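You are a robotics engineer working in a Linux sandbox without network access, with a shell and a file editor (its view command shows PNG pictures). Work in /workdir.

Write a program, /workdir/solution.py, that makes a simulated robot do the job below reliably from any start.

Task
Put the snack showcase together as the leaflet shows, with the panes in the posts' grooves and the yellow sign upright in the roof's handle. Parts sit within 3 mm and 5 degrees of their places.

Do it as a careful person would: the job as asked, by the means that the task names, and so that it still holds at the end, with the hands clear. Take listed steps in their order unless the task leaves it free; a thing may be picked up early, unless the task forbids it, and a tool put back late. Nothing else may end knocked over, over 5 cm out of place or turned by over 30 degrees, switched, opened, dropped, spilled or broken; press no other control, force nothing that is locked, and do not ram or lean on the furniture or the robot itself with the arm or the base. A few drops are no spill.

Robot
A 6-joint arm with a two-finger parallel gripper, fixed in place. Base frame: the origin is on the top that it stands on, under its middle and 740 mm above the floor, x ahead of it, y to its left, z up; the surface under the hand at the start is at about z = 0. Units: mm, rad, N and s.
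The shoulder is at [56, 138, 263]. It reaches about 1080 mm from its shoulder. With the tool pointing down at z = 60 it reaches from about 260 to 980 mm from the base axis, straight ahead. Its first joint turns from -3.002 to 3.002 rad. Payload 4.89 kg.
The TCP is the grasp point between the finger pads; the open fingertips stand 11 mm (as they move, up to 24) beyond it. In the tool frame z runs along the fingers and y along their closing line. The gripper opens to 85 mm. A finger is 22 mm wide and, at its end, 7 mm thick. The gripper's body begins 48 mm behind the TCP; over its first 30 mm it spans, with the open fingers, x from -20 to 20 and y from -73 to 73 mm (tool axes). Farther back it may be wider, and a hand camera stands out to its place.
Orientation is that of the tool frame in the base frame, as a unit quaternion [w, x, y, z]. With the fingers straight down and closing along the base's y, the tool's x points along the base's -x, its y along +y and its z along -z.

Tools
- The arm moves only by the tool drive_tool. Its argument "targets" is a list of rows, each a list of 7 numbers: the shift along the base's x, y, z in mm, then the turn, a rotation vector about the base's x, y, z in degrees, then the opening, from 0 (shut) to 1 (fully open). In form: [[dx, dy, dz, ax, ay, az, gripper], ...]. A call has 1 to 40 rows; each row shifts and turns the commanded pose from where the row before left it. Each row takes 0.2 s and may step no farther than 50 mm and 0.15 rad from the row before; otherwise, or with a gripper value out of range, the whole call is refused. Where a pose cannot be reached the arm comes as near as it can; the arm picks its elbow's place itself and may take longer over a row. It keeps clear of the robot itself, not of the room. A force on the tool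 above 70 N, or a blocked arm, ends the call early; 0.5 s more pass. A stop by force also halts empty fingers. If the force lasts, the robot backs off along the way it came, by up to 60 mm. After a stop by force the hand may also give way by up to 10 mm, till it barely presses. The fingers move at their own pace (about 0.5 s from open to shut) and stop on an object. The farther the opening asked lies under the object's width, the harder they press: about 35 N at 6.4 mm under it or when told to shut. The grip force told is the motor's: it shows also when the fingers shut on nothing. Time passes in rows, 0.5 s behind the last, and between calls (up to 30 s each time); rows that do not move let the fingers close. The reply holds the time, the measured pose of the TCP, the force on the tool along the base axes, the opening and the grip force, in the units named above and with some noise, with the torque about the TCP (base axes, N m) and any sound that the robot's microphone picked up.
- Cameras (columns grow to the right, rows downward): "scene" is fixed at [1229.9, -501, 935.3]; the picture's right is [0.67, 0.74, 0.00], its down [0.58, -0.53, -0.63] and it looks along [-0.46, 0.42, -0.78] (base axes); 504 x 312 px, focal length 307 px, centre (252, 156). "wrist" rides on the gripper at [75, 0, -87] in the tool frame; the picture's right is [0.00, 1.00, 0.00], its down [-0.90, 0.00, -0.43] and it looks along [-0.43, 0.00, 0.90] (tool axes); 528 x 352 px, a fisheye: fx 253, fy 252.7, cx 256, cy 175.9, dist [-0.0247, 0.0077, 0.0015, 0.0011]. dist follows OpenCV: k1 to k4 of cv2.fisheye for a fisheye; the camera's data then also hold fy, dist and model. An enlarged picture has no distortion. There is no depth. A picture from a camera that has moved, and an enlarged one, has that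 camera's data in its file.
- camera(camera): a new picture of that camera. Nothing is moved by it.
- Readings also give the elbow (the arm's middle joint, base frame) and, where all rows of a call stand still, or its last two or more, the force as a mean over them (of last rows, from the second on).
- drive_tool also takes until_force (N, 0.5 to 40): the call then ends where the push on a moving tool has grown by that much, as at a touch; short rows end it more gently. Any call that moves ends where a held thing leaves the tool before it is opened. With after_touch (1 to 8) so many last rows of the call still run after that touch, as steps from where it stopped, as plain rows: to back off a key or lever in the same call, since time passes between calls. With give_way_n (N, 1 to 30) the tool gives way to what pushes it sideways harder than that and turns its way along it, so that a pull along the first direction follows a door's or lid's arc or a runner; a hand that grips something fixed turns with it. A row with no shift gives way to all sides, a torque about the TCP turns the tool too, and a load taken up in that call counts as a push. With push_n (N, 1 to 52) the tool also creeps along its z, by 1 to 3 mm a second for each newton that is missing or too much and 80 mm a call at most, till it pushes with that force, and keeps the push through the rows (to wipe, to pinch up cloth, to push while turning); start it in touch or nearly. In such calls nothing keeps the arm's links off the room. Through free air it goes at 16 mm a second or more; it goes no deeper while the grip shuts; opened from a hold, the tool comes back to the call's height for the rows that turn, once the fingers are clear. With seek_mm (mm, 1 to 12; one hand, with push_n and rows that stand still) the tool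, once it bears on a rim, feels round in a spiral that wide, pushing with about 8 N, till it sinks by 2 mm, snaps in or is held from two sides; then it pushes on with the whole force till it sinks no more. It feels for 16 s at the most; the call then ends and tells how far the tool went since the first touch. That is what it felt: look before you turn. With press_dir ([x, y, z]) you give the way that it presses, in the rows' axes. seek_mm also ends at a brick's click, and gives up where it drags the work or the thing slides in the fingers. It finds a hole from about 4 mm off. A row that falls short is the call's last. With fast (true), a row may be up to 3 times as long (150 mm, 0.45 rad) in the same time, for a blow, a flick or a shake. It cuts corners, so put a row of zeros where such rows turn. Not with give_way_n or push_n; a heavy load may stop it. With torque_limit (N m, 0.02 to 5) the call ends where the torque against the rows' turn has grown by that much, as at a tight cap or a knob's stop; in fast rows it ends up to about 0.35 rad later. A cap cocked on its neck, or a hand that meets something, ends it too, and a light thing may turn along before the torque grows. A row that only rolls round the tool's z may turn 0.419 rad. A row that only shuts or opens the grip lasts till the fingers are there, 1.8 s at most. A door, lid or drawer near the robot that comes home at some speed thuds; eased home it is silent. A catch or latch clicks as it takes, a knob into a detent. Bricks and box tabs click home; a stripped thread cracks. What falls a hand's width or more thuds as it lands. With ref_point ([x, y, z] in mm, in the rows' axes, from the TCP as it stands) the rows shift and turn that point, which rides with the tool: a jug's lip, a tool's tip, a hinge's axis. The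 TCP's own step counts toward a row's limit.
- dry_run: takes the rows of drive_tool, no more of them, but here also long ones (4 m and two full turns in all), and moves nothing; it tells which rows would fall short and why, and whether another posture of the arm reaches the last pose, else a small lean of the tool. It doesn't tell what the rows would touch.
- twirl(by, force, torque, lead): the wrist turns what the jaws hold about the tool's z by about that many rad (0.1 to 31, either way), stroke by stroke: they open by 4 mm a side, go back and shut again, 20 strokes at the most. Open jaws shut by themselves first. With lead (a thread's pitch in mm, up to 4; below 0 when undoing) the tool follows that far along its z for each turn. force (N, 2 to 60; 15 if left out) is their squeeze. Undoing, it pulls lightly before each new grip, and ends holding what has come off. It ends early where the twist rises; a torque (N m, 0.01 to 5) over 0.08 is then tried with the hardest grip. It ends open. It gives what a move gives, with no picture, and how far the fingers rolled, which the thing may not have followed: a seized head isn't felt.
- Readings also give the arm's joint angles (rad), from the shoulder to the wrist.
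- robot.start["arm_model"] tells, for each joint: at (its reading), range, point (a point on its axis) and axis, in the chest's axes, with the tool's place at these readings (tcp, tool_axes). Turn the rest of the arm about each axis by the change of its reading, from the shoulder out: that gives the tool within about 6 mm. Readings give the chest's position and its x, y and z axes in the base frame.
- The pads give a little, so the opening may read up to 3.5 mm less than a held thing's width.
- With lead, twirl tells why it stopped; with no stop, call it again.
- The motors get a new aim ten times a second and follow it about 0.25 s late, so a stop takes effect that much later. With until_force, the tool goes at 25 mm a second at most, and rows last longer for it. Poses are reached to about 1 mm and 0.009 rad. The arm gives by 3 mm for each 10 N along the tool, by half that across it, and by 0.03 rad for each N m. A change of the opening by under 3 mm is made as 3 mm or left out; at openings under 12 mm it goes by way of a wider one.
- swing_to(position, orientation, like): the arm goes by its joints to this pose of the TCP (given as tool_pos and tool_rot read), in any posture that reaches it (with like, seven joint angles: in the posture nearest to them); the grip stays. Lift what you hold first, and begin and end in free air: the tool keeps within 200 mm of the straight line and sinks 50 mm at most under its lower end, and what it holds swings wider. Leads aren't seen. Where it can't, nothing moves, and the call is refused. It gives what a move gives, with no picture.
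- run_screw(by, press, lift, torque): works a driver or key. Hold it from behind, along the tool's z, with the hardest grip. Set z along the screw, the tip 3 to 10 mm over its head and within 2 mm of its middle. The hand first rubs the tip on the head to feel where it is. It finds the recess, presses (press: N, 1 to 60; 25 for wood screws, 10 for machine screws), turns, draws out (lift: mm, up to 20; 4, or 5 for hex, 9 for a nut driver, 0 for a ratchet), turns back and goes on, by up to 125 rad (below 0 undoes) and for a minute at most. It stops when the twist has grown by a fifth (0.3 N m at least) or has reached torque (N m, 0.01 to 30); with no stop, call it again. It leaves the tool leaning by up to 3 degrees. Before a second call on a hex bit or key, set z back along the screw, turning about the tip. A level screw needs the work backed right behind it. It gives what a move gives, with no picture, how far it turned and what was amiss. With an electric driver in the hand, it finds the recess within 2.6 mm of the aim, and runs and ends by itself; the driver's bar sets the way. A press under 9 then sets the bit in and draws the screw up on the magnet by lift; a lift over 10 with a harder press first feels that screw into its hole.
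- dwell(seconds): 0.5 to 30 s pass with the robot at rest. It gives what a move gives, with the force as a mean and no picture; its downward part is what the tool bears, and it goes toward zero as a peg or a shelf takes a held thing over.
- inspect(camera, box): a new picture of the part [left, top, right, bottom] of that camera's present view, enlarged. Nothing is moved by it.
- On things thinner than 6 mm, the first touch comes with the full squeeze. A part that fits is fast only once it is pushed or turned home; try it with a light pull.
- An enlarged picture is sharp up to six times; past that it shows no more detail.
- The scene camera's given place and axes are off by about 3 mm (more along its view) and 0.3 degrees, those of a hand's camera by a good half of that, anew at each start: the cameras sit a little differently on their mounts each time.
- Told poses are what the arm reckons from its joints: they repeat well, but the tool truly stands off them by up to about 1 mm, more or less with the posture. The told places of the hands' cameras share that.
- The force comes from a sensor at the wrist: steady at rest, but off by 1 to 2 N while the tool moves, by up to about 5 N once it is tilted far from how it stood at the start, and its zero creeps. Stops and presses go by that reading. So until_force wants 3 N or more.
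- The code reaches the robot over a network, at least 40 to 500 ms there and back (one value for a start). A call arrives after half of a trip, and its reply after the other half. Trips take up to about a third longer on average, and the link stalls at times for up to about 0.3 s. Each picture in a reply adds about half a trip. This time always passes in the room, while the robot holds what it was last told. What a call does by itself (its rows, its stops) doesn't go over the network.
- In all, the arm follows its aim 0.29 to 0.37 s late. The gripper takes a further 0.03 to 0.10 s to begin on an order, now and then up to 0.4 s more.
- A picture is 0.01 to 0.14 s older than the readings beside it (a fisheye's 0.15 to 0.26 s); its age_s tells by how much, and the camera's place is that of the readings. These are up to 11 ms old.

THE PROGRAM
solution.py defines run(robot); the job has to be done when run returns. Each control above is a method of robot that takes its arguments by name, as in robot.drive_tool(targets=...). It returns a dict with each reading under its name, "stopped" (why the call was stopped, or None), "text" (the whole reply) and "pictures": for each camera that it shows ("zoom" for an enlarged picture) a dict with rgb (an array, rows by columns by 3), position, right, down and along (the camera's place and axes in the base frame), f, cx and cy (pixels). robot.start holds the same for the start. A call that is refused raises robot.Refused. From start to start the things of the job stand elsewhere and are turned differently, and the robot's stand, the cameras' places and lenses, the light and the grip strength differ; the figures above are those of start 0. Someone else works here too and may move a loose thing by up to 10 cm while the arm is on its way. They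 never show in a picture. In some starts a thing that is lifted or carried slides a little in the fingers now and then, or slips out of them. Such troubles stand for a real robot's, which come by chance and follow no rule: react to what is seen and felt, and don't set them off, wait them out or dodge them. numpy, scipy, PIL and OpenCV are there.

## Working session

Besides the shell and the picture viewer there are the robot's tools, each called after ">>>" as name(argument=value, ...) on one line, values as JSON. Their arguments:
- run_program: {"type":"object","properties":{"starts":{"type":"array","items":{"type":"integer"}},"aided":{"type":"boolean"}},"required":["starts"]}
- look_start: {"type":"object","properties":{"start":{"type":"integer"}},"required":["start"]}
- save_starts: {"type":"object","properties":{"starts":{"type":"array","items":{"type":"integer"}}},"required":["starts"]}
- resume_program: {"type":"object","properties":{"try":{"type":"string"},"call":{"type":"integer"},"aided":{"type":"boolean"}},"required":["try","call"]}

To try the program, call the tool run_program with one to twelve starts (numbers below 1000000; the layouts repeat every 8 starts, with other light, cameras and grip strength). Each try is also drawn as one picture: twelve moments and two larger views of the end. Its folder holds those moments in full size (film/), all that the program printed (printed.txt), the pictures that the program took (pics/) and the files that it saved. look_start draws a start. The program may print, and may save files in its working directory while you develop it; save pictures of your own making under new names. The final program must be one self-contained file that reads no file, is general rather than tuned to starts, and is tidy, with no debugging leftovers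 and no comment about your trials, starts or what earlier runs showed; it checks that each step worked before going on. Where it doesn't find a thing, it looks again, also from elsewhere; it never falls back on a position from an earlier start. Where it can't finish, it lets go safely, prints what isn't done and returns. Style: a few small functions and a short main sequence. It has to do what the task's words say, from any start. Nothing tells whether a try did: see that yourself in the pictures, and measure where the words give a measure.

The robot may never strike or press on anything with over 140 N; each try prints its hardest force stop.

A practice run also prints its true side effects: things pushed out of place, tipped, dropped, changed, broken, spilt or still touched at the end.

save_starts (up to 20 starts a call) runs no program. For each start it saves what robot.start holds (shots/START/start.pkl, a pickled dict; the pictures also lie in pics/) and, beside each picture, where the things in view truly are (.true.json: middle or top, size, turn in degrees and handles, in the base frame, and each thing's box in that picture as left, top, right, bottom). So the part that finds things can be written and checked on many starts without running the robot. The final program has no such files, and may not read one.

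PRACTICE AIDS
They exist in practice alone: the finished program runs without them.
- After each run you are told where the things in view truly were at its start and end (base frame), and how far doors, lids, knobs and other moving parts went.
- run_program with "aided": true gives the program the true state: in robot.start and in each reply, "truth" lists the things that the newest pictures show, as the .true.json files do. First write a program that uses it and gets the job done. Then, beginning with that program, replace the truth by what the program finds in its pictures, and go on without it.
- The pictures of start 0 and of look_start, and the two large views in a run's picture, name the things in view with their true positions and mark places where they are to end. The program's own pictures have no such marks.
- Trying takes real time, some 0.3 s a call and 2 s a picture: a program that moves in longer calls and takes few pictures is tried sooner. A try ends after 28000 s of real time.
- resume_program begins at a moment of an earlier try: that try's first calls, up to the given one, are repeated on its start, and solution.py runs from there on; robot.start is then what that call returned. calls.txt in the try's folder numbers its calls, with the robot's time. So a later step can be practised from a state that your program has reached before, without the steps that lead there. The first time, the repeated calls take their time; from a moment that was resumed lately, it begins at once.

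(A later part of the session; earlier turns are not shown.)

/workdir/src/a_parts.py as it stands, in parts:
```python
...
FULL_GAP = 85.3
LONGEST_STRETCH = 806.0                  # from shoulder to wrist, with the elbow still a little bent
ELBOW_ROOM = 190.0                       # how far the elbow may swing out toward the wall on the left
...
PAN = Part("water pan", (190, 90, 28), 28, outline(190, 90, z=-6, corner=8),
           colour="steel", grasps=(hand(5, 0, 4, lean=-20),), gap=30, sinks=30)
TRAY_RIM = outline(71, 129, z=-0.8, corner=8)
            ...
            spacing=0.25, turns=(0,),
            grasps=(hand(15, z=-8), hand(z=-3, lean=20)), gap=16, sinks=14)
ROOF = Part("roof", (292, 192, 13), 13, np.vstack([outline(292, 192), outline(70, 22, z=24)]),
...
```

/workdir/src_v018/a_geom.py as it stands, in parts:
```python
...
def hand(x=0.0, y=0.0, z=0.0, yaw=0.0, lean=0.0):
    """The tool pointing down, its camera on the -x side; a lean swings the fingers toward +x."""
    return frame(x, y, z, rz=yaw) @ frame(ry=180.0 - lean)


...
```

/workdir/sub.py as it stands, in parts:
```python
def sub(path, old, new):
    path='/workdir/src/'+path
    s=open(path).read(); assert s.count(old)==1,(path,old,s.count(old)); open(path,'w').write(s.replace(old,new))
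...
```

```bash
cd /workdir && cat src/b_vision.py src/c_arm.py
```

```text
# ---------------------------------------------------------------- fitting edge models to pictures

class View:
    """A picture from the hand, with its camera's pose corrected by the calibrated mount."""

    def __init__(self, picture, mount, gap, tool=None):
        told = np.eye(4)
        told[:3] = np.column_stack([picture[key] for key in ("right", "down", "along", "position")])
        self.lens, self.tool = picture, told @ inv(CAMERA) if tool is None else tool
        self.camera, self.hidden = self.tool @ CAMERA @ mount, gripper_boxes(self.tool, gap)
        self.image = cv2.GaussianBlur(np.sqrt(picture["rgb"].astype(np.float32) + 8) * 16, (0, 0), 0.6)

    def project(self, points):
        return project(self.lens, self.camera, points)

    def sample(self, pixels):
        flat = pixels.reshape(len(pixels), -1, 2).astype(np.float32)
        colours = cv2.remap(self.image, flat, None, cv2.INTER_LINEAR, borderMode=cv2.BORDER_REPLICATE)
        return colours.reshape(*pixels.shape[:-1], 3)

    def shows(self, points, boxes=()):
        """Which points lie inside the picture and behind none of the boxes (pose, low, high)."""
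        pixels = self.project(points)
        seen = np.all((pixels > 3) & (pixels < np.array(self.image.shape[1::-1]) - 4), -1)
        for pose, low, high in [*self.hidden, *boxes]:
            eye, ends = moved(inv(pose), self.camera[:3, 3]), moved(inv(pose), points.reshape(-1, 3))
            cuts = (np.array([low, high]) - eye)[:, None] / (ends - eye + 1e-9)
            seen &= (cuts.min(0).max(-1).clip(0) > cuts.max(0).min(-1).clip(None, 1)).reshape(seen.shape)
        return seen


def project(lens, camera, points):
    x, y, z = np.moveaxis(moved(inv(camera), points), -1, 0)
    if "dist" in lens:
        off_axis = np.maximum(np.hypot(x, y), 1e-9)
        angle = np.arctan2(off_axis, z)
        scale = angle * np.polyval([*lens["dist"][::-1], 1.0], angle ** 2) / off_axis
    else:
        scale = 1 / np.maximum(z, 1e-3)
    return np.stack([lens["f"] * x * scale + lens["cx"], lens.get("fy", lens["f"]) * y * scale + lens["cy"]], -1) - 0.5


def gripper_boxes(tool, gap):
    """What of the hand itself can stand in the camera's way."""
    tip, inner = fingertip(gap) + 1, gap / 2 - 1
    boxes = [(tool, (-40, -75, -120), (21, 75, -46))]
    knuckle = np.linspace((inner + 28, tip - 43), (68, -54), 4)
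    for side in (tool, tool @ frame(rz=180)):
        boxes += [(side, (-12, inner, -60), (12, inner + 10, tip)),
                  (side, (-12, inner, -60), (12, inner + 19, tip - 12)),
                  (side, (-20, max(inner - 22, min(inner, 10)), -60), (20, inner + 20, tip - 42))]
        boxes += [(side, (-14, inner, -60), (14, y, z)) for y, z in knuckle]
    return boxes


def fingertip(gap):
    """How far the fingertips stand beyond the TCP."""
    return np.sqrt(57.15 ** 2 - (gap / 2 - 5.4) ** 2) - 33.0


def dots(edges, spacing):
    """Points along the edges, the stretch of edge that each stands for, and that edge's index."""
    points, stretches, owners = [], [], []
    for index, (a, b) in enumerate(edges):
        count = int(np.clip(np.linalg.norm(b - a) / spacing, 2, 24))
        points.append(a + np.outer((np.arange(count) + 1) / (count + 1), b - a))
        stretches.append(np.tile((b - a) / (count + 1), (count, 1)))
        owners += [index] * count
    return np.vstack(points), np.vstack(stretches), np.array(owners)


class Probe:
    """The contrast across a model's edges in one view, as far to each side as `spans` can move them."""
    STEP = 0.5

    def __init__(self, view, edges, pose, spans, boxes=(), spacing=5.0):
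        points, stretches, owners = dots(edges, spacing)
        seen = view.shows(moved(pose, points), boxes)
        if seen.sum() < 4:
            raise Trouble("too little of it is in view")
        self.view, self.points, self.owners = view, points[seen], owners[seen]
        self.pixels = view.project(moved(pose, self.points))
        along = (view.project(moved(pose, self.points + stretches[seen] / 100)) - self.pixels) * 100
        length = np.linalg.norm(along, axis=1, keepdims=True) + 1e-9
        self.normals = along[:, ::-1] * (1, -1) / length
        self.slopes = np.stack([self.offsets(pose @ frame(*step)) * 100 for step in np.eye(6) / 100], -1)
        self.reach = int(min((np.abs(self.slopes) @ spans).max(), 120)) + 8
        across = np.arange(-self.reach, self.reach + 0.1, self.STEP)
        strip = (self.pixels[:, None, None] + across[:, None, None] * self.normals[:, None, None]
                 + np.linspace(-0.5, 0.5, 15)[:, None] * (along / length * length.clip(4, 24))[:, None, None])
        change = gaussian_filter1d(view.sample(strip).mean(2), 1.2, axis=1, order=1) / self.STEP
        self.contrast = np.linalg.norm(change, axis=-1)
        self.grain = np.clip(np.percentile(self.contrast, 30), 0.3, 1.2)

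    def offsets(self, pose):
        return np.sum((self.view.project(moved(pose, self.points)) - self.pixels) * self.normals, -1)

    def votes(self, steps, blur):
        """How well the edges are backed after each of these small steps of the pose."""
        strength = self.contrast / (self.contrast + 8 * self.grain)
        strength = maximum_filter1d(strength, 2 * int(blur / self.STEP) + 1, axis=1)
        total = np.zeros(len(steps))
        for row, slope in zip(strength, self.slopes):
            total += row.take(((steps @ slope + self.reach) / self.STEP + 0.5).astype(int), mode="clip")
        return total

    def peaks(self, width):
        """The offset of the best edge near each point, and whether there is one."""
        c = self.contrast
        across = np.arange(1, c.shape[1] - 1) * self.STEP - self.reach
        tops = (c[:, 1:-1] >= c[:, :-2]) & (c[:, 1:-1] > c[:, 2:]) & (c[:, 1:-1] > 3 * self.grain)
        worth = tops * c[:, 1:-1] * np.exp(-0.5 * (across / width) ** 2)
        best, rows = worth.argmax(1), np.arange(len(c))
        left, middle, right = (c[rows, best + k] for k in range(3))
        fine = 0.5 * (left - right) / np.minimum(left - 2 * middle + right, -1e-6)
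        return across[best] + fine.clip(-1, 1) * self.STEP, tops[rows, best] & (np.abs(across[best]) < 2.5 * width)


def search(views, edges, pose, spans, **options):
    """The best pose on a grid of steps within `spans`, and that grid's pitch."""
    probes = [Probe(view, edges, pose, spans, **options) for view in views]
    gains = np.sqrt(np.mean(np.vstack([p.slopes for p in probes]) ** 2, 0))
    pitch = 0.8
    while np.prod(2 * np.ceil(spans * gains / pitch) + 1) > 60000:
        pitch *= 1.15
    counts = np.ceil(spans * gains / pitch).astype(int)
    axes = [np.linspace(-span, span, 2 * count + 1) for span, count in zip(spans, counts)]
    steps = np.stack(np.meshgrid(*axes), -1).reshape(-1, 6)
    best = steps[np.argmax(sum(p.votes(steps, 0.6 * pitch) for p in probes) - 0.3 * steps ** 2 @ (spans + 1e-3) ** -2)]
    return pose @ frame(*best), spans / np.maximum(counts, 1)


def fit(views, edges, pose, spans, slack=0.0, **options):
    """The pose near `pose` at which the edges match the views, and the share of them that do.

    `spans` (x, y, z, rx, ry, rz) are searched; `slack` is given only to the final adjustment.
    """
    spans = np.array(spans, float)
    pose, pitch = search(views, edges, pose, spans, **options)
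    pose, _ = search(views, edges, pose, np.minimum(spans, 2.5 * pitch), **options)
    prior, total = 1 / np.maximum(spans + slack, 1e-4) ** 2, np.zeros(6)
    for width in (2.0, 1.5, 1.2, 1.0):
        probes = [Probe(view, edges, pose, np.zeros(6), **options) for view in views]
        offsets, found = np.hstack([p.peaks(width) for p in probes])
        slopes, step = np.vstack([p.slopes for p in probes]), np.zeros(6)
        for _ in range(4):
            weights = found / (1 + ((offsets - slopes @ step) / (0.5 * width)) ** 2)
            step = np.linalg.solve((slopes.T * weights) @ slopes + np.diag(prior),
                                   (slopes.T * weights) @ offsets - prior * total)
        pose, total = pose @ frame(*step), total + step
    return pose, np.mean(found * (np.abs(offsets - slopes @ step) < 1.2))


# ---------------------------------------------------------------- spotting things by colour

CELL = 3.0
MAP_X, MAP_Y = np.meshgrid(np.arange(60, 1300, CELL), np.arange(-520, 400, CELL))


def colour_maps(view, height):
    """The view laid flat on a level plane, as maps of how well each cell fits each material."""
    points = np.stack([MAP_X, MAP_Y, np.full_like(MAP_X, height)], -1)
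    seen = view.shows(points)
    r, g, b = np.moveaxis(2 * np.log(cv2.GaussianBlur(view.sample(view.project(points)), (0, 0), 0.7)), -1, 0)
    warm, green = r - b, g - (r + b) / 2
    table = seen & (warm <= np.percentile(warm[seen], 30)) if seen.any() else ~seen
    warm, green = warm - np.median(warm[table]), green - np.median(green[table])

    def over(value, low, high):
        return np.clip((value - low) / (high - low), 0, 1).astype(np.float32) * seen

    thing = over(warm, 0.2, 0.33)
    return {"thing": thing + np.float32(0.5) * ~seen,
            "steel": thing * over(warm, 0.85, 0.7) * over(abs(green), 0.11, 0.07),
            "wood": thing * over(green, 0.0, 0.04) * np.maximum(over(warm, 0.65, 0.8), over(green, 0.04, 0.08)),
            "red": thing * over(green, -0.05, -0.1)}


def spot(view, part):
    """Level poses at which a patch of the part's colour and size lies in the view, the best first."""
    maps, (length, width) = colour_maps(view, part.rests), part.size[:2]
    rows, columns = MAP_X.shape
    side = int(np.hypot(rows, columns))

    def box(image, margin):
        size = [2 * int(round((extent / 2 + margin) / CELL - 0.5)) + 1 for extent in (length, width)]
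        return cv2.boxFilter(image, -1, size, normalize=False), size[0] * size[1]

    yaws, scores = np.arange(-90, 90, 4.0), []
    for yaw in yaws:
        turn = cv2.getRotationMatrix2D((columns / 2, rows / 2), yaw, 1)
        turn[:, 2] += (side - columns) / 2, (side - rows) / 2
        own, thing = (cv2.warpAffine(maps[key], turn, (side, side), borderValue=0.5 * (key == "thing"))
                      for key in (part.colour, "wood" if part.colour == "wood" else "thing"))
        (inside, cells), (near, few), (far, many) = box(own, -2), box(thing, 5), box(thing, 14)
        score = inside / cells - (far - near) / (many - few)
        scores.append(cv2.warpAffine(score, turn, (columns, rows), flags=cv2.WARP_INVERSE_MAP))
    best, turns, found = np.max(scores, 0), np.argmax(scores, 0), []
    while best.max() > 0.45 and len(found) < 6:
        cell = np.unravel_index(best.argmax(), best.shape)
        found.append((best[cell], frame(MAP_X[cell], MAP_Y[cell], part.rests, rz=yaws[turns[cell]])))
        best[np.hypot(MAP_X - MAP_X[cell], MAP_Y - MAP_Y[cell]) < 0.9 * min(length, width) + 10] = 0
    return found


# ---------------------------------------------------------------- the arm

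def posture(tool):
    """The arm's swivel, its elbow's y and its stretch from shoulder to wrist for a pose of the tool."""
    wrist = moved(tool, (0, 0, -242)) - (60, 0, 263)
    swivel = np.degrees(np.arctan2(wrist[1], wrist[0]) - np.arcsin(min(134 / np.hypot(*wrist[:2]), 1)))
    link = np.cross(tool[:3, 2], frame(rz=swivel)[:3, 1])
    x, _, z = moved(frame(rz=-swivel), wrist - 100 * link / np.linalg.norm(link))
    stretch = np.hypot(x, z)
    pitch = np.arctan2(x, z) - np.arccos(min((425 ** 2 + stretch ** 2 - 392 ** 2) / (850 * stretch), 1))
    return swivel, moved(frame(rz=swivel), (425 * min(np.sin(pitch), 0), 138, 0))[1], stretch


def reachable(tool):
    swivel, elbow, stretch = posture(tool)
    return stretch < LONGEST_STRETCH and elbow < ELBOW_ROOM and abs(heading(tool) - swivel) < 172


def in_reach(tool):
    """The pose itself, or the nearest one that neither overstretches the arm nor swings its elbow to the wall."""
    outward = tool[:2, 3] / np.linalg.norm(tool[:2, 3])
    while posture(tool)[2] > LONGEST_STRETCH:
        tool = frame(*-outward) @ tool
    while posture(tool)[1] > ELBOW_ROOM:
        tool = frame(*outward) @ tool
    return tool


def heading(tool):
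    """The tool's yaw, counted the way round that the wrist can turn."""
    swivel = posture(tool)[0]
    return swivel + (yaw_of(tool) - swivel + 180) % 360 - 180


def path(start, end, step):
    """Poses from start to end, about a step apart, gently begun and ended."""
    yaws = heading(start), heading(end)
    tilts = [turn_of(frame(rz=-yaw) @ pose @ inv(hand())) for yaw, pose in zip(yaws, (start, end))]
    angle = np.hypot(yaws[1] - yaws[0], np.linalg.norm(tilts[1] - tilts[0]))
    count = int(np.ceil(1.15 * max(apart(start, end) / step, angle / min(7.5, step / 4)) - 1e-3))
    for k in np.arange(1, count + 1) / count:
        share = 0.7 * k + 0.3 * k * k * (3 - 2 * k)
        place, yaw, tilt = (a + (b - a) * share for a, b in ((start[:3, 3], end[:3, 3]), yaws, tilts))
        yield in_reach(frame(*place, rz=yaw) @ frame(0, 0, 0, *tilt) @ hand())


class Arm:
    """Moves the tool to absolute poses and takes calibrated pictures."""

    def __init__(self, robot):
        self.robot, self.opening = robot, 1.0
        self.held, self.hold = None, None    # the part in the fingers and its pose in the tool's frame
        self.skyline = 182.0                 # the top of the tallest thing that the hand passes over
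        self.mount = np.eye(4)
        self.read(robot.start)

    def read(self, reply):
        w, x, y, z = reply["tool_rot"]
        self.tool = frame(*reply["tool_pos"], *Rotation.from_quat([x, y, z, w]).as_rotvec(degrees=True))
        self.force, self.moment = np.array(reply["ft_force"]), np.array(reply["moment"])
        self.gap, self.stopped = reply["finger_gap"], reply["stopped"]

    def drive(self, rows, **options):
        try:
            self.read(self.robot.drive_tool(targets=[[*map(float, row), self.opening] for row in rows], **options))
        except self.robot.Refused as refusal:
            raise Trouble(f"the move was refused ({refusal})")
        if self.held and self.gap < 1:
            self.held = None
            raise Slip("it slipped out of the fingers")

    def follow(self, poses, step, rest=0, **options):
        """Moves by way of each pose; tells whether the tool got to the last."""
        way = [self.tool]
        for pose in poses:
            for stop in path(way[-1], pose, step):
                way += [stop] if apart(way[-1], stop) < 49 else path(way[-1], stop, 20)
        way += [way[-1]] * rest
        for first in range(0, len(way) - 1, 40):
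            piece = way[first:first + 41]
            self.drive([[*(b[:3, 3] - a[:3, 3]), *turn_of(b @ inv(a))] for a, b in zip(piece, piece[1:])], **options)
            if self.stopped or apart(self.tool, piece[-1]) > 6:
                note("   short", numbers(self.tool)[:3], numbers(piece[-1])[:3]) if not self.stopped else 0
                return False
        return True

    def go(self, *poses, step=45.0, rest=0):
        """Through free air, by way of each pose."""
        if not self.follow(poses, step, rest) and not self.stopped and apart(self.tool, in_reach(poses[-1])) < 40:
            self.follow(poses[-1:], step, rest)
        if self.stopped or apart(self.tool, in_reach(poses[-1])) > 20:
            raise Trouble(f"the arm did not get there ({self.stopped or 'out of reach'})")

    def feel(self, *poses, force=5.0, step=4.0):
        """Slowly by way of each pose; tells whether the tool touched something first."""
        return not self.follow(poses, step, until_force=force)

    def settle(self, pose, points=((0, 0, 0),)):
        """Brings these points of the tool exactly to their places; a short run-up frees sticking joints."""
        for within in np.linspace(0.35, 0.9, 8):
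            errors = np.abs(moved(pose, points) - moved(self.tool, points)).max(0)
            if np.all(errors < (within, within, 1.5)):
                return
            self.follow([frame(z=6, rz=0.2) @ pose, pose], 16, rest=1, until_force=12)
            if self.stopped:
                raise Trouble("it met something on the way down")

    def grip(self, gap):
        self.opening = float(gap / FULL_GAP)
        self.drive([[0] * 6] * 2)

    def seek(self):
        """Feels round for the opening that the held part has missed."""
        self.drive([[0] * 6] * 2, push_n=9, seek_mm=4, press_dir=[0, 0, -1])

    def look(self, edges=None, margin=20):
        """A picture from the hand, enlarged round these edges if any are given."""
        if edges is None:
            picture = self.robot.camera(camera="wrist")["pictures"]["wrist"]
        else:
            whole = View(self.robot.start["pictures"]["wrist"], self.mount, self.gap, self.tool)
            points = dots(edges, 5)[0]
            seen = whole.shows(points)
            if not seen.any():
                raise Trouble("it is out of view")
            pixels, limit = whole.project(points[seen]), np.array(whole.image.shape[1::-1]) - 1
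            low = np.clip(pixels.min(0) - margin, 0, limit - 60)
            high = np.clip(pixels.max(0) + margin, low + 40, limit)
            picture = self.robot.inspect(camera="wrist", box=[int(value) for value in (*low, *high)])["pictures"]["zoom"]
        view = View(picture, self.mount, self.gap)
        self.tool = view.tool
        return view


def bulk(arm):
    """Points on the hand and its load, in the tool's frame."""
    load = [moved(arm.hold, outline(*arm.held.size[:2], z=-arm.held.size[2]))] if arm.held else []
    return dots(np.vstack([HAND, outline(22, 22, z=24), *load]), 15)[0]


def overhead(arm, tool, skyline):
    """The pose, raised if need be till the hand and its load are above the skyline."""
    return raised(tool, max(skyline + 15 - moved(tool, bulk(arm))[:, 2].min(), 0))


def travel(arm, tool, skyline=None):
    """Up, across above the skyline, and down to the pose."""
    way = []
    if np.linalg.norm(tool[:2, 3] - arm.tool[:2, 3]) > 25 or abs(heading(tool) - heading(arm.tool)) > 15:
        way = [overhead(arm, pose, skyline or arm.skyline) for pose in (arm.tool, tool)]
    arm.go(*way, tool, step=35 if arm.held else 45, rest=2)
```

```bash
cd /workdir && cat src/d_find.py src/e_hunt.py src/z_debug.py
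```

```text
# ---------------------------------------------------------------- finding things

LOOKOUTS = [in_reach(hand(x, y, z, lean=lean)) for y in (-100, -260, 40)
            for x, z, lean in ((400, 430, -15), (640, 430, 0), (860, 400, 10))]


@dataclass
class Site:
    """What is known of the work place."""
    arm: Arm
    base: np.ndarray = None
    origin: np.ndarray = None                    # where the latest part was taken from
    seen: dict = field(default_factory=dict)     # where things were last measured
    built: list = field(default_factory=list)    # the parts that are in, with their places
    tried: dict = field(default_factory=dict)    # how many of its holder's spots were looked at for a part


def box_of(part, pose):
    return pose, part.corners.min(0) - 1, part.corners.max(0) + 1


def covers(site):
    """Boxes round the parts that can hide the base."""
    arm = site.arm
    boxes = [box_of(part, site.base @ place) for part, place in site.built if part in (TRAY, POST)]
    return boxes + ([box_of(arm.held, arm.tool @ arm.hold)] if arm.held else [])


def face(arm, pose, distance, yaw, lean=0.0, slant=14.0):
    """Brings the camera to where it sees the pose's origin clear of the fingers."""
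    tool = hand(yaw=yaw, lean=lean)
    ray = (tool @ frame(ry=-slant))[:3, 2]
    tool = frame(*(pose[:3, 3] - distance * ray - moved(tool, CAMERA[:3, 3]))) @ tool
    travel(arm, overhead(arm, tool, arm.skyline))


def levelled(pose, height):
    return frame(*pose[:2, 3], height, rz=yaw_of(pose))


def measure(arm, edges, pose, spans, slack=(0, 0, 1.5, 0.3, 0.3, 0), **options):
    view = arm.look(moved(pose, edges), margin=12 + spans[0])
    return fit([view], edges, pose, spans, np.array(slack), **options)


def look_over(site, part, pose):
    """Measures a thing from above, leaning out from the robot's foot where it lies close to that."""
    lean, slant = (-20, 22) if pose[0, 3] < 430 else (0, 14)
    aside = 110 if part is BLOCK else 240 if site.arm.held is ROOF else 0    # to see past the posts or the roof
    face(site.arm, pose @ frame(y=-aside), 150 + 0.65 * max(part.size[:2]), yaw_of(pose), lean, slant)
    return measure(site.arm, part.edges, pose, (20, 20, 0, 0, 0, 7), boxes=covers(site) if part is BASE else ())


def candidates(view, part):
    """Rough poses of the part in a view: the clear ones from near to far, then the doubtful ones."""
    found = []
    for score, pose in spot(view, part):
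        if part is RACK:
            pose = max((pose @ frame(rz=turn) for turn in (0, 90, -90, 180)), key=lambda p: sign_colour(view, p))
        try:
            score += fit([view], part.edges[:4], pose, (16, 16, 0, 0, 0, 6))[1]
        except Trouble:
            continue
        if score > 1.2:
            found.append((np.hypot(*pose[:2, 3]) if score > 1.45 else 1e4 / score, pose))
    return [pose for _, pose in sorted(found, key=lambda pair: pair[0])]


def sign_colour(view, rack):
    """How yellow it is where the sign would stand in this rack."""
    points = moved(rack, [(x, y, 30) for x in range(-50, 51, 10) for y in range(-90, -40, 2)])
    red, green, blue = np.log(view.sample(view.project(points))).T
    return np.percentile(green - blue, 90)


def sightings(site, part):
    """Rough poses of a thing: where it was last seen, then from one lookout after another."""
    if part in site.seen:
        yield site.seen[part]
    for tool in [LOOKOUTS[part.lookout]] + LOOKOUTS:
        travel(site.arm, tool)
        yield from candidates(site.arm.look(), part)[:3]


def find(site, part):
    """The measured pose of a thing that stands on the table."""
    for rough in sightings(site, part):
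        try:
            pose, support = look_over(site, part, rough)
        except Trouble:
            continue
        if support > (0.55 if part is RACK else 0.7):
            site.seen[part] = levelled(pose, part.rests)
            return site.seen[part]
    raise Trouble(f"no {part.name} is to be seen")


def see_post(site, guess):
    travel(site.arm, frame(*guess[:3, 3], rz=(yaw_of(guess) + 45) % 90 - 45) @ hand(z=45))
    guess = frame(*guess[:3, 3], rz=yaw_of(site.arm.tool))
    pose, support = measure(site.arm, POST.close_edges, guess, (14, 10, 0, 0, 0, 3), (0, 0, 1, 1, 1, 0),
                            spacing=POST.spacing, boxes=[box_of(BASE, site.base)])
    return levelled(pose, guess[2, 3]), support


def see_sheet(site, part, guess):
    """A pane or the sign may lean a little in its slot. A pane's ends are too faint to be measured."""
    height = part.size[2]
    for aside in (-70, -35, 60):
        face(site.arm, guess @ frame(y=aside), 180, yaw_of(guess), 10)
        pose, support = measure(site.arm, part.edges, guess, (20 * (part is SIGN), 5, 0, 0, 0, 0), (0, 0, 1, 2, 0.3, 0.3))
        if support > 0.75:
            break
    along, across, _ = (inv(guess) @ pose)[:3, 3]
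    return guess @ frame(along, 0, -height, rx=-np.degrees(across / height)) @ frame(z=height), support


def survey(site, part, guess, spans=(5, 5, 4, 2, 4, 2)):
    """Measures a part's whole pose from two sides."""
    arm, views, yaw = site.arm, [], (yaw_of(guess) + 90) % 180 - 90
    for side in (-1, 1):
        aim = frame(*guess[:3, 3], rz=yaw) @ frame(35 * side, 70 * side)
        face(arm, aim, 130 + 0.65 * max(part.size[:2]), yaw, -20 * (guess[0, 3] < 430), 8)
        views.append(arm.look(moved(guess, part.edges), margin=12 + spans[0]))
    return fit(views, part.edges, guess, spans, 1.0)


def see(site, part, guess):
    """The measured pose of a part that stands about as guessed, or None if it is not there."""
    if part is POST:
        pose, support = see_post(site, guess)
    else:
        pose, support = (see_sheet if part in SHEETS else survey)(site, part, guess)
    note("see", part.name, numbers(inv(guess) @ pose), support)
    return pose if support > 0.68 else None


def locate(site, part):
    """The pose of the next part of this kind, on the table or in its holder."""
    if part not in HOLDERS:
        return find(site, part)
    holder, spots = HOLDERS[part]
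    holder = find(site, holder)
    for _ in spots:
        site.tried[part] = site.tried.get(part, -1) + 1
        pose = see(site, part, holder @ spots[site.tried[part] % len(spots)])
        if pose is not None:
            return pose
    raise Trouble(f"no {part.name} is to be seen")


def base_stayed(site):
    """Tells from above the next place whether the base is still where it was."""
    pose, support = fit([site.arm.look()], BASE.edges, site.base, (5, 5, 0, 0, 0, 2), np.array((0, 0, 1, 0, 0, 0)),
                        boxes=covers(site))
    note("base", numbers(inv(site.base) @ pose), support)
    return support > 0.55 and apart(levelled(pose, BASE.rests), site.base) < 2.2


def calibrate_wrist(arm, base):
    """Finds how the camera sits on its mount, from the fingers and from the base seen from three sides."""
    sights = []
    for yaw in (90, 0, -90):
        face(arm, base, 360 if yaw == 0 else 300, yaw_of(base) + yaw)
        view = arm.look(moved(base, BASE.edges))
        pose, support = fit([view], BASE.edges, base, (9, 9, 7, 0, 0, 2))
        if support < 0.7:
            raise Trouble("the base is no longer where it was")
        sights.append((view, BASE.edges, pose))
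    face(arm, base, 290, yaw_of(base) - 90, slant=30)
    view = arm.look(moved(arm.tool, FINGERS * (1, 0.95, 1) + (12, 0, 0)))
    view.hidden = []
    sights.append((view, FINGERS, fit([view], FINGERS, view.tool, (4, 4, 7, 0, 0, 0), 0.5, spacing=1.5)[0]))
    probes = [Probe(view, edges, pose, np.zeros(6), spacing=5 if edges is BASE.edges else 0.8)
              for view, edges, pose in sights]
    peaks = [probe.peaks(1.5) for probe in probes]

    def misfit(x):
        parts = [x[:3] / 4, x[3:6] / 0.4, x[9:11] / 0.1, [x[8] / 0.2]]
        for probe, (offsets, found) in zip(probes, peaks):
            probe.view.camera = probe.view.tool @ CAMERA @ frame(*x[:6])
            pose = probe.view.tool if probe is probes[-1] else base @ frame(*x[6:])
            parts.append((probe.offsets(pose) - offsets)[found] * (0.5 if probe is probes[-1] else 1))
        return np.concatenate(parts)

    best = least_squares(misfit, np.zeros(12), loss="soft_l1", f_scale=0.3).x
    arm.mount = frame(*best[:6])
    return levelled(base @ frame(*best[6:]), BASE.rests)


# ---------------------------------------------------------------- hunting for a part that has fallen

def hunt(site, part):
    return locate(site, part)




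# ---- development only
import builtins as _b, pickle as _pickle
np.set_printoptions(precision=2, suppress=True, linewidth=200)
_n = [0]; _t = [0, 0]
def note(*a):
    with open("log.txt", "a") as f: _b.print(f"[{_t[1]}:{_t[0]:.0f}]", *[round(float(x), 2) if isinstance(x, (float, np.floating)) else x for x in a], file=f)
def print(*a):
    note("!!", *a); _b.print(*a)
def debug_plan(site): return PLAN
def debug_trouble(site, part, trouble):
    arm = site.arm
    note("   at", numbers(arm.tool)[:3], "gap", arm.gap, "F", arm.force, str(arm.stopped)[:90])
    arm.look(); arm.robot.camera(camera="scene")
_read = Arm.read
def _logged(self, reply):
    _read(self, reply); _t[0] = reply["t"]
    if self.stopped and "changed by as much" not in self.stopped or "thud" in reply.get("text", "") or (self.held and self.gap < 1): note("   reply:", reply["text"][:600].replace("\n", " | "))
Arm.read = _logged
_Arm_init = Arm.__init__
class _Count:
    def __init__(self, robot): self._r = robot; self.start = robot.start; self.Refused = robot.Refused
    def __getattr__(self, name):
        def call(**k):
            _t[1] += 1
            return getattr(self._r, name)(**k)
        return call
Arm.__init__ = lambda self, robot: _Arm_init(self, _Count(robot))
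_fit = fit
def fit(views, edges, pose, spans, *a, **k):
    out = _fit(views, edges, pose, spans, *a, **k)
    if "dist" not in views[0].lens:
        _n[0] += 1
        note(f"  fit{_n[0]} n={len(edges)}", out[0][:3, 3], round(yaw_of(out[0]), 2), "d", numbers(inv(pose) @ out[0]), f"sup {out[1]:.2f}")
        v = views[0]
        im = cv2.resize(np.ascontiguousarray(v.lens["rgb"][:, :, ::-1]), None, fx=1.5, fy=1.5, interpolation=cv2.INTER_CUBIC)
        P = moved(out[0], dots(edges, k.get("spacing", 5.0))[0]); P = P[v.shows(P, k.get("boxes", ()))]
        for u in v.project(P):
            cv2.circle(im, tuple(int(round(c * 16)) for c in ((u + .5) * 1.5 - .5)), 16, (255, 0, 255), -1, cv2.LINE_AA, 4)
        cv2.imwrite(f"fit{_n[0]:03d}.jpg", im, [cv2.IMWRITE_JPEG_QUALITY, 80])
    return out
```

```bash
cd /workdir && cat src/f_job.py; cat dev.py
```

```text
# ---------------------------------------------------------------- picking up

def obstacles(site):
    """Boxes round the tall things on the table."""
    done = [part for part, _ in site.built]
    boxes = [box_of(part, site.base @ place) for part, place in [(BASE, frame()), *site.built]]
    boxes.append((site.seen[BLOCK], (-125, -28, -24), (125, 28, 140 * (done.count(POST) < 4))))
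    boxes.append((site.seen[RACK], (-75, -88, -26), (75, 88, 40)))
    boxes.append((site.seen[RACK], (-135, -45, -26), (135, 80, 107 * (done.count(LONG_PANE) < 2))))
    return boxes


def clearance(site, points):
    """The least distance of the points from the table and the things on it."""
    gaps = [points[:, 2].min()]
    for pose, low, high in obstacles(site):
        local = moved(inv(pose), points)
        gaps.append(np.linalg.norm(local - local.clip(low, high), axis=1).min())
    return min(gaps)


def merit(site, tool):
    """How good a pose is for the hand: within reach, clear of things, upright and facing ahead."""
    room = clearance(site, moved(tool, dots(HAND, 15)[0]))
    if room < 12 or not (reachable(tool) and reachable(tool @ frame(z=-32))):
        return -np.inf
    return min(room, 40) - 0.4 * (180 - tilt_of(tool)) - 0.2 * abs(yaw_of(tool) - 15)


def best_grasp(site, part, pose):
    """The part's pose as counted for the best way to take it, and that grasp; None if there is no way."""
    options = [(merit(site, same @ grasp) - 9 * rank, same, grasp)
               for same in part.same_poses(pose) for rank, grasp in enumerate(part.grasps)]
    worth, same, grasp = max(options, key=lambda option: option[0])
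    return (same, grasp) if np.isfinite(worth) else None


def clear_way(site, tray):
    """The shift over bare table that brings a tray within reach."""
    travel(site.arm, LOOKOUTS[2])
    clutter = colour_maps(site.arm.look(), 10)["thing"]
    cells = moved(inv(tray), np.stack([MAP_X, MAP_Y, 0 * MAP_X], -1))
    clutter[np.all(np.abs(cells[..., :2]) < (50, 80), -1)] = 0
    rim = moved(tray, dots(outline(90, 160), 10)[0]) - (MAP_X[0, 0], MAP_Y[0, 0], 0)

    def cost(shift):
        columns, rows, _ = ((rim + np.linspace(0, 1, 8)[:, None, None] * shift) / CELL).T
        return map_coordinates(clutter, [rows, columns], order=0, cval=1).sum() + 0.05 * np.linalg.norm(shift)

    shifts = [np.array((x, y, 0)) for x in range(-240, -30, 15) for y in range(-90, 91, 15)]
    for shift in sorted(shifts, key=cost):
        if merit(site, frame(*(shift + (40, 0, 0))) @ tray @ TRAY.grasps[1]) > 0:
            return shift
    raise Trouble("a tray is out of reach")


def pull_nearer(site, tray):
    """Hooks the shut fingers into a far tray and slides it over the table."""
    arm, shift = site.arm, clear_way(site, tray)
    outward = np.degrees(np.arctan2(tray[1, 3], tray[0, 3]))
    facing = np.clip(np.degrees(np.arctan2(-shift[1], -shift[0])), outward + 12, outward + 30)
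    pull = shift / np.linalg.norm(shift)
    hooks = [(inset, frame(*(tray[:3, 3] + inset * pull - (0, 0, 13))) @ hand(yaw=facing - 180, lean=lean)
              @ frame(11, 0, -24)) for lean, inset in ((-40, 10), (-40, 18), (-46, 18))]
    inset, hook = min(hooks, key=lambda pair: max(posture(raised(pair[1], 25))[2], LONGEST_STRETCH))
    arm.grip(0)
    travel(arm, raised(hook, 30))
    if not arm.feel(hook):
        arm.feel(frame(*(shift + (24 - inset) * pull)) @ hook, force=8, step=5)
    arm.go(frame(*(-8 * pull)) @ arm.tool, frame(*(-8 * pull + (0, 0, 50))) @ arm.tool, step=15)
    arm.grip(FULL_GAP)
    site.seen.pop(TRAY, None)


def take(site, part, pose):
    """Grips the part, or draws a tray nearer that lies too far out for that."""
    arm = site.arm
    choice = best_grasp(site, part, pose)
    if choice is None and part is TRAY:
        return pull_nearer(site, pose)
    if choice is None:
        raise Trouble("the hand cannot get at it")
    pose, grasp = choice
    note("grasp", part.name, numbers(pose), numbers(grasp))
    tool = pose @ grasp
    above = tool @ frame(z=min(grasp[2, 3], 0) - 30)
    arm.grip(part.gap)
    travel(arm, raised(above, 4))
    if part not in SHEETS and measure(arm, part.close_edges, pose, (2, 2, 0, 0, 0, 1), spacing=part.spacing)[1] < 0.5:
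        raise Trouble("it is no longer where it was")
    arm.settle(above)
    if arm.feel(tool, force=8, step=5):
        raise Trouble("the fingers met something")
    arm.grip(0)
    note("grab", part.name, arm.gap, arm.force)
    if arm.gap < 1:
        raise Trouble("the fingers shut on nothing")
    miss = inv(arm.tool) @ tool
    arm.held, arm.hold = part, frame(miss[0, 3], 0, miss[2, 3], ry=turn_of(miss)[1]) @ inv(grasp)
    site.origin = pose
    site.seen.pop(part, None)


def lift(arm):
    """Lifts the held part, first drawing it out from under the robot's foot plate if it lies there."""
    way = [raised(arm.tool, 30)]
    x, y, _ = moved(arm.tool @ arm.hold, arm.held.corners).T
    ahead, aside = PLATE_FRONT + 15 - x.min(), PLATE_SIDE - 15 - y.max()
    if ahead > 0 > aside:
        # The roof is too long to rise between the plate and the posts.
        free = (frame(y=aside) if arm.held is ROOF else frame(ahead)) @ raised(arm.tool, 20)
        way = [raised(arm.tool, 20), free, raised(free, 90)]
    arm.go(*way, step=16)


# ---------------------------------------------------------------- putting in

def carry(site, tool):
    """Carries the load to the pose, low if nothing tall stands by the way."""
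    arm = site.arm
    start, end = (overhead(arm, pose, TRAY_TOPS) for pose in (arm.tool, tool))
    swept = np.vstack([moved(pose, bulk(arm)) for pose in (start, *path(start, end, 30))])
    note("carry", clearance(site, swept))
    travel(arm, tool, TRAY_TOPS if clearance(site, swept) > 12 else None)


def check_hold(arm):
    """Measures anew how the part sits in the fingers, in case it has slid."""
    part = arm.held
    edges = moved(arm.hold, part.close_edges)
    view = arm.look(moved(arm.tool, edges), 30)
    for slide, spans in ((0, (2, 0, 0, 0, 1, 0)), (9, (6, 0, 12, 0, 2, 0)), (16, (12, 0, 22, 0, 10, 0))):
        pose, support = fit([view], edges, arm.tool @ frame(z=slide), spans, np.array((0, 0.3, 0.3, 0.7, 0, 0.5)),
                            spacing=part.spacing)
        note("hold", part.name, numbers(inv(arm.tool) @ pose), support)
        if support > 0.8:
            arm.hold = inv(arm.tool) @ pose @ arm.hold
            return


def height_over(arm, target):
    return (arm.tool @ arm.hold)[2, 3] - target[2, 3]


def thread_pane(arm, target, misses):
    """Leads the pane's far corner sideways into its groove, then rocks the near corner down into the other."""
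    half = arm.held.size[0] / 2
    corner = frame(half, 0, -127)

    def tool(out, depth, rock):
        return target @ frame(half + out, 0, 3 - depth, ry=np.degrees(rock / half / 2)) @ inv(arm.hold @ corner)

    out = 2.5 + 3 * misses
    arm.settle(tool(-12, -12, 38), moved(arm.hold, arm.held.corners[4:]))
    if arm.feel(tool(-12, 8, 38), tool(-8, 8, 34)) or arm.feel(tool(out - 2.5, 8, 34), force=4, step=1):
        out = (inv(target) @ arm.tool @ arm.hold @ corner)[0, 3] - half - 1
        note("side touch", out, arm.force)
    if arm.feel(tool(out, 8, 14), tool(out, 12, 0), tool(out - 2.5, 35, 0)):
        note("rock touch", numbers(inv(target) @ arm.tool @ arm.hold))
        raise Trouble("it has missed a groove")


def lower(site, place, misses):
    """Brings the held part down into its place, and makes sure that it stands on the seat."""
    arm, part = site.arm, site.arm.held
    place = max(part.same_poses(place), key=lambda same: merit(site, site.base @ same @ inv(arm.hold)))
    carry(site, raised(site.base @ place @ inv(arm.hold), part.sinks + 32))
    if part is not SIGN and (misses % 3 == 2 if part is ROOF else not base_stayed(site)):
        site.base = find(site, BASE)
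        note("rebase", numbers(site.base))
        carry(site, raised(site.base @ place @ inv(arm.hold), part.sinks + 32))
    target = site.base @ place
    if part in PANES:
        thread_pane(arm, target, misses)
    else:
        check_hold(arm)
        arm.settle(raised(target @ inv(arm.hold), part.sinks + 8), moved(arm.hold, part.corners[4:]))
    allowed = min(part.sinks - 2, 30) + (misses > 1) * {TRAY: 9, SHORT_PANE: 50, LONG_PANE: 50}.get(part, 0)
    touched = arm.feel(raised(arm.tool, -7 - height_over(arm, target)))
    note("lower", part.name, touched, numbers(inv(target) @ arm.tool @ arm.hold), arm.force, arm.moment)
    if misses and height_over(arm, target) > allowed and part not in (TRAY, *PANES):
        arm.seek()
        touched = arm.feel(raised(arm.tool, -7 - height_over(arm, target)))
        note("seek", part.name, touched, numbers(inv(target) @ arm.tool @ arm.hold), arm.force, arm.moment)
    if not touched or height_over(arm, target) > allowed:
        raise Trouble("it does not go home")


def let_go(arm, part):
    """Opens the fingers just enough, and draws them off."""
    arm.held = None
    arm.grip(part.gap)
    arm.go(arm.tool @ frame(z=-55), step=15)
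    arm.grip(FULL_GAP if part is not POST else part.gap)


def is_home(part, pose, target):
    middle = frame(z=-part.size[2] / 2)
    errors = [np.abs(numbers(inv(same @ middle) @ pose @ middle)) for same in part.same_poses(target)]
    return any(np.all(error < (2.5, 2.5, 4.5, 4.5, 4.5, 3.5)) for error in errors)


def whereabouts(site, part, target):
    """Where a part is that has left the fingers: at its place, back in its holder or elsewhere."""
    for guess in [target] + [site.origin] * (part in HOLDERS):
        pose = see(site, part, guess)
        if pose is not None:
            return pose
    return hunt(site, part)


def install(site, part, place):
    """Gets one part into its place, and tells whether it is seen there."""
    arm, misses, site.origin = site.arm, 0, None
    for _ in range(12):
        try:
            if not arm.held:
                target, misses = site.base @ place, 0
                pose = locate(site, part) if site.origin is None else whereabouts(site, part, target)
                if is_home(part, pose, target):
                    return True
                take(site, part, pose)
                if not arm.held:
                    continue
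                lift(arm)
            lower(site, place, misses)
            let_go(arm, part)
            arm.skyline = max(arm.skyline, place[2, 3] + BASE.rests + 27 * (part is ROOF))
        except Trouble as trouble:
            print(f"{part.name}: {trouble}")
            debug_trouble(site, part, trouble)
            misses += 1
            back_off(site, part, place)
    return False


def back_off(site, part, place):
    arm = site.arm
    try:
        if arm.held:
            arm.go(raised(arm.tool, max(part.sinks + 32 - height_over(arm, site.base @ place), 0)), step=12)
        else:
            let_go(arm, part)
    except Trouble as trouble:
        print(f"{part.name}: {trouble}")


def put_back(site):
    """Sets the held part down where it was taken from."""
    arm, part = site.arm, site.arm.held
    tool = site.origin @ inv(arm.hold)
    if part is ROOF:    # its own spot lies under the robot's foot plate
        tool = raised(site.base, 133) @ inv(arm.hold)
    travel(arm, raised(tool, 50))
    arm.feel(raised(tool, -7))
    let_go(arm, part)


def get_bearings(site):
    """Calibrates the camera and finds the base and the two holders."""
    site.arm.go(raised(site.arm.tool, 60))
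    for attempt in range(3):
        try:
            site.base = site.seen[BASE] = calibrate_wrist(site.arm, find(site, BASE))
            break
        except Trouble:
            if attempt == 2:
                raise
    note("mount", numbers(site.arm.mount))
    note("base", numbers(site.base))
    find(site, BLOCK)
    find(site, RACK)


def run(robot):
    site = Site(Arm(robot))
    try:
        get_bearings(site)
        for part, place in debug_plan(site):
            if not install(site, part, place):
                break
            site.built.append((part, place))
        if site.arm.held:
            put_back(site)
        travel(site.arm, LOOKOUTS[1])
    except Trouble as trouble:
        print(f"stopped: {trouble}")
    missing = [part.name for part, _ in PLAN[len(site.built):]]
    print("not done: " + ", ".join(missing) if missing else "the showcase is together")
import sys; sys.path.insert(0,'.')
for _f in ('a_geom','a_parts','b_vision','c_arm','d_find','e_hunt','f_job'): exec(open(f'src/{_f}.py').read())
import devtools as dv, json, time
np.set_printoptions(precision=2,suppress=True,linewidth=200)
def truth(s):
    T={}
    for k in range(s%8,16,8):
      for c in ('scene','wrist'):
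        for t in json.load(open(f'shots/{k}/pics/000_{c}.true.json'))['things']:
            if t['centre'] not in [u['centre'] for u in T.get(t['name'],[])]: T.setdefault(t['name'],[]).append(t)
    return T
def V(path,mount=np.eye(4),gap=85.3):
    return View(dv.pk(path)[0] if path.endswith('pkl') else dv.load(path),mount,gap)
def overlay(v,edges,pose,sc=2,im=None,col=(255,0,255),boxes=()):
    if im is None: im=cv2.resize(v.lens['rgb'],None,fx=sc,fy=sc,interpolation=cv2.INTER_CUBIC)
    P=moved(pose,dots(edges,3)[0]); P=P[v.shows(P,boxes)]
    for u in v.project(P): cv2.circle(im,tuple(int(round(c*16)) for c in ((u+.5)*sc-.5)),16,col,-1,cv2.LINE_AA,4)
    return im
import glob,re
def runinfo(d):
    L=open(d+'/log.txt').read()
    return frame(*map(float,re.search(r'mount \[(.*?)\]',L)[1].split()[:6])), frame(*map(float,re.search(r'base \[(.*?)\]',L)[1].split()))

def note(*a): pass
def pic_at(d,pos,zoom=True):
    """the picture(s) of run d taken nearest to this camera position"""
    fs=sorted(glob.glob(f'{d}/pics/*_{"zoom" if zoom else "wrist"}.json')); return [f[:-5]+'.png' for f in fs if np.linalg.norm(np.array(json.load(open(f))['position'])-pos)<1]
def pic_of_fit(d,n):
    """the picture under fitNNN.jpg, by likeness"""
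    ref=cv2.imread(f'{d}/fit{n:03d}.jpg'); best=None
    for f in glob.glob(f'{d}/pics/*_zoom.png'):
        im=cv2.imread(f)
        if abs(im.shape[0]*1.5-ref.shape[0])>1 or abs(im.shape[1]*1.5-ref.shape[1])>1: continue
        e=np.abs(cv2.resize(ref,im.shape[1::-1],interpolation=cv2.INTER_AREA).astype(int)-im).mean()
        if best is None or e<best[0]: best=(e,f)
    return best[1]
def pic_of_call(d,n):
    """the picture that call n of run d took"""
    calls=[int(l.split()[0]) for l in open(f'{d}/calls.txt') if l.split()[-1] in ('camera','inspect')]
    fs=[f for f in sorted(glob.glob(f'{d}/pics/*.png')) if not f.split('/')[-1].startswith('000')]
    return fs[calls.index(n)]
```

```bash
cd /workdir && cat sub.py && cat tmp/off.py && python3 - <<'E'
from sub import *
sub('a_parts','grasps=(hand(15, z=-8), hand(z=-3, lean=20))','grasps=(hand(-10, z=-8), hand(z=-3, lean=20))')
sub('a_parts','grasps=(hand(5, 0, 4, lean=-20),), gap=30','grasps=(hand(5, 0, 4, lean=-20), hand(5, 0, 4, lean=-30)), gap=30')
sub('a_parts','''LONGEST_STRETCH = 806.0                  # from shoulder to wrist, with the elbow still a little bent''','''FOLDED, STRETCHED = 160.0, 806.0         # the least and the greatest span from shoulder to wrist''')
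E
grep -n LONGEST_STRETCH src/*.py
```

```text
def sub(path, old, new):
    path='/workdir/src/'+path
    s=open(path).read(); assert s.count(old)==1,(path,old,s.count(old)); open(path,'w').write(s.replace(old,new))
def between(path, a, b, new):
    path='/workdir/src/'+path
    s=open(path).read(); i=s.index(a); j=s.index(b,i) if b else len(s); open(path,'w').write(s[:i]+new+s[j:])
exec(open('dev.py').read())
class A: pass
def nyaw(t): return (t['yaw']+90)%180-90
for s in range(8):
    T=truth(s); P=lambda t,z:frame(*t['centre'][:2],z,rz=nyaw(t))
    arm=A(); arm.held=None; arm.skyline=182
    site=Site(arm); site.base=P(T['showcase base'][0],52); site.seen[BLOCK]=P(T['post block'][0],24)
    sg=T['snack sign'][0]; site.seen[RACK]=P(sg,26)@frame(y=66)
    trays=sorted([P(t,20) for t in T['snack tray']],key=lambda p:p[0,3]); out=[]
    n={}
    for part,place in PLAN:
        k=n[part]=n.get(part,-1)+1
        if part in HOLDERS: pose=site.seen[HOLDERS[part][0]]@HOLDERS[part][1][k]
        elif part is TRAY: pose=trays[min(k,len(trays)-1)]
        else: pose=P(T['water pan' if part is PAN else 'showcase roof'][0],part.rests)
        c=best_grasp(site,part,pose)
        if c is None: out.append('PULL'); site.built.append((part,place)); continue
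        same,g=c; w=merit(site,same@g)
        gi=[i for i,x in enumerate(part.grasps) if x is g][0]
        txt=f'{part.name[:5]} {w:.0f} g{gi} y{yaw_of(same@g):.0f}'
        if 1:
            arm.held,arm.hold,arm.tool=part,inv(g),raised(same@g,30)
            pl=max(part.same_poses(place),key=lambda q:merit(site,site.base@q@g))
            tool=raised(site.base@pl@g,part.sinks+32)
            a,b=(overhead(arm,p,72) for p in (arm.tool,tool))
            c=clearance(site,np.vstack([moved(p,bulk(arm)) for p in (a,*path(a,b,30))]))
            txt+=f' >{merit(site,site.base@pl@g):.0f} y{yaw_of(tool):.0f}'+(' LOW' if c>12 else '')
            arm.held=None
        out.append(txt); site.built.append((part,place))
    print(s,' | '.join(o for i,o in enumerate(out) if i in (0,2,3,4,7,8,13)))
src/a_parts.py:5:LONGEST_STRETCH = 806.0                  # from shoulder to wrist, with the elbow still a little bent
src/c_arm.py:16:    return stretch < LONGEST_STRETCH and elbow < ELBOW_ROOM and abs(heading(tool) - swivel) < 172
src/c_arm.py:22:    while posture(tool)[2] > LONGEST_STRETCH:
src/f_job.py:65:    inset, hook = min(hooks, key=lambda pair: max(posture(raised(pair[1], 25))[2], LONGEST_STRETCH))Traceback (most recent call last):
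  File "<stdin>", line 2, in <module>
  File "/workdir/sub.py", line 3, in sub
    s=open(path).read(); assert s.count(old)==1,(path,old,s.count(old)); open(path,'w').write(s.replace(old,new))
      ~~~~^^^^^^
FileNotFoundError: [Errno 2] No such file or directory: '/workdir/src/a_parts'
```

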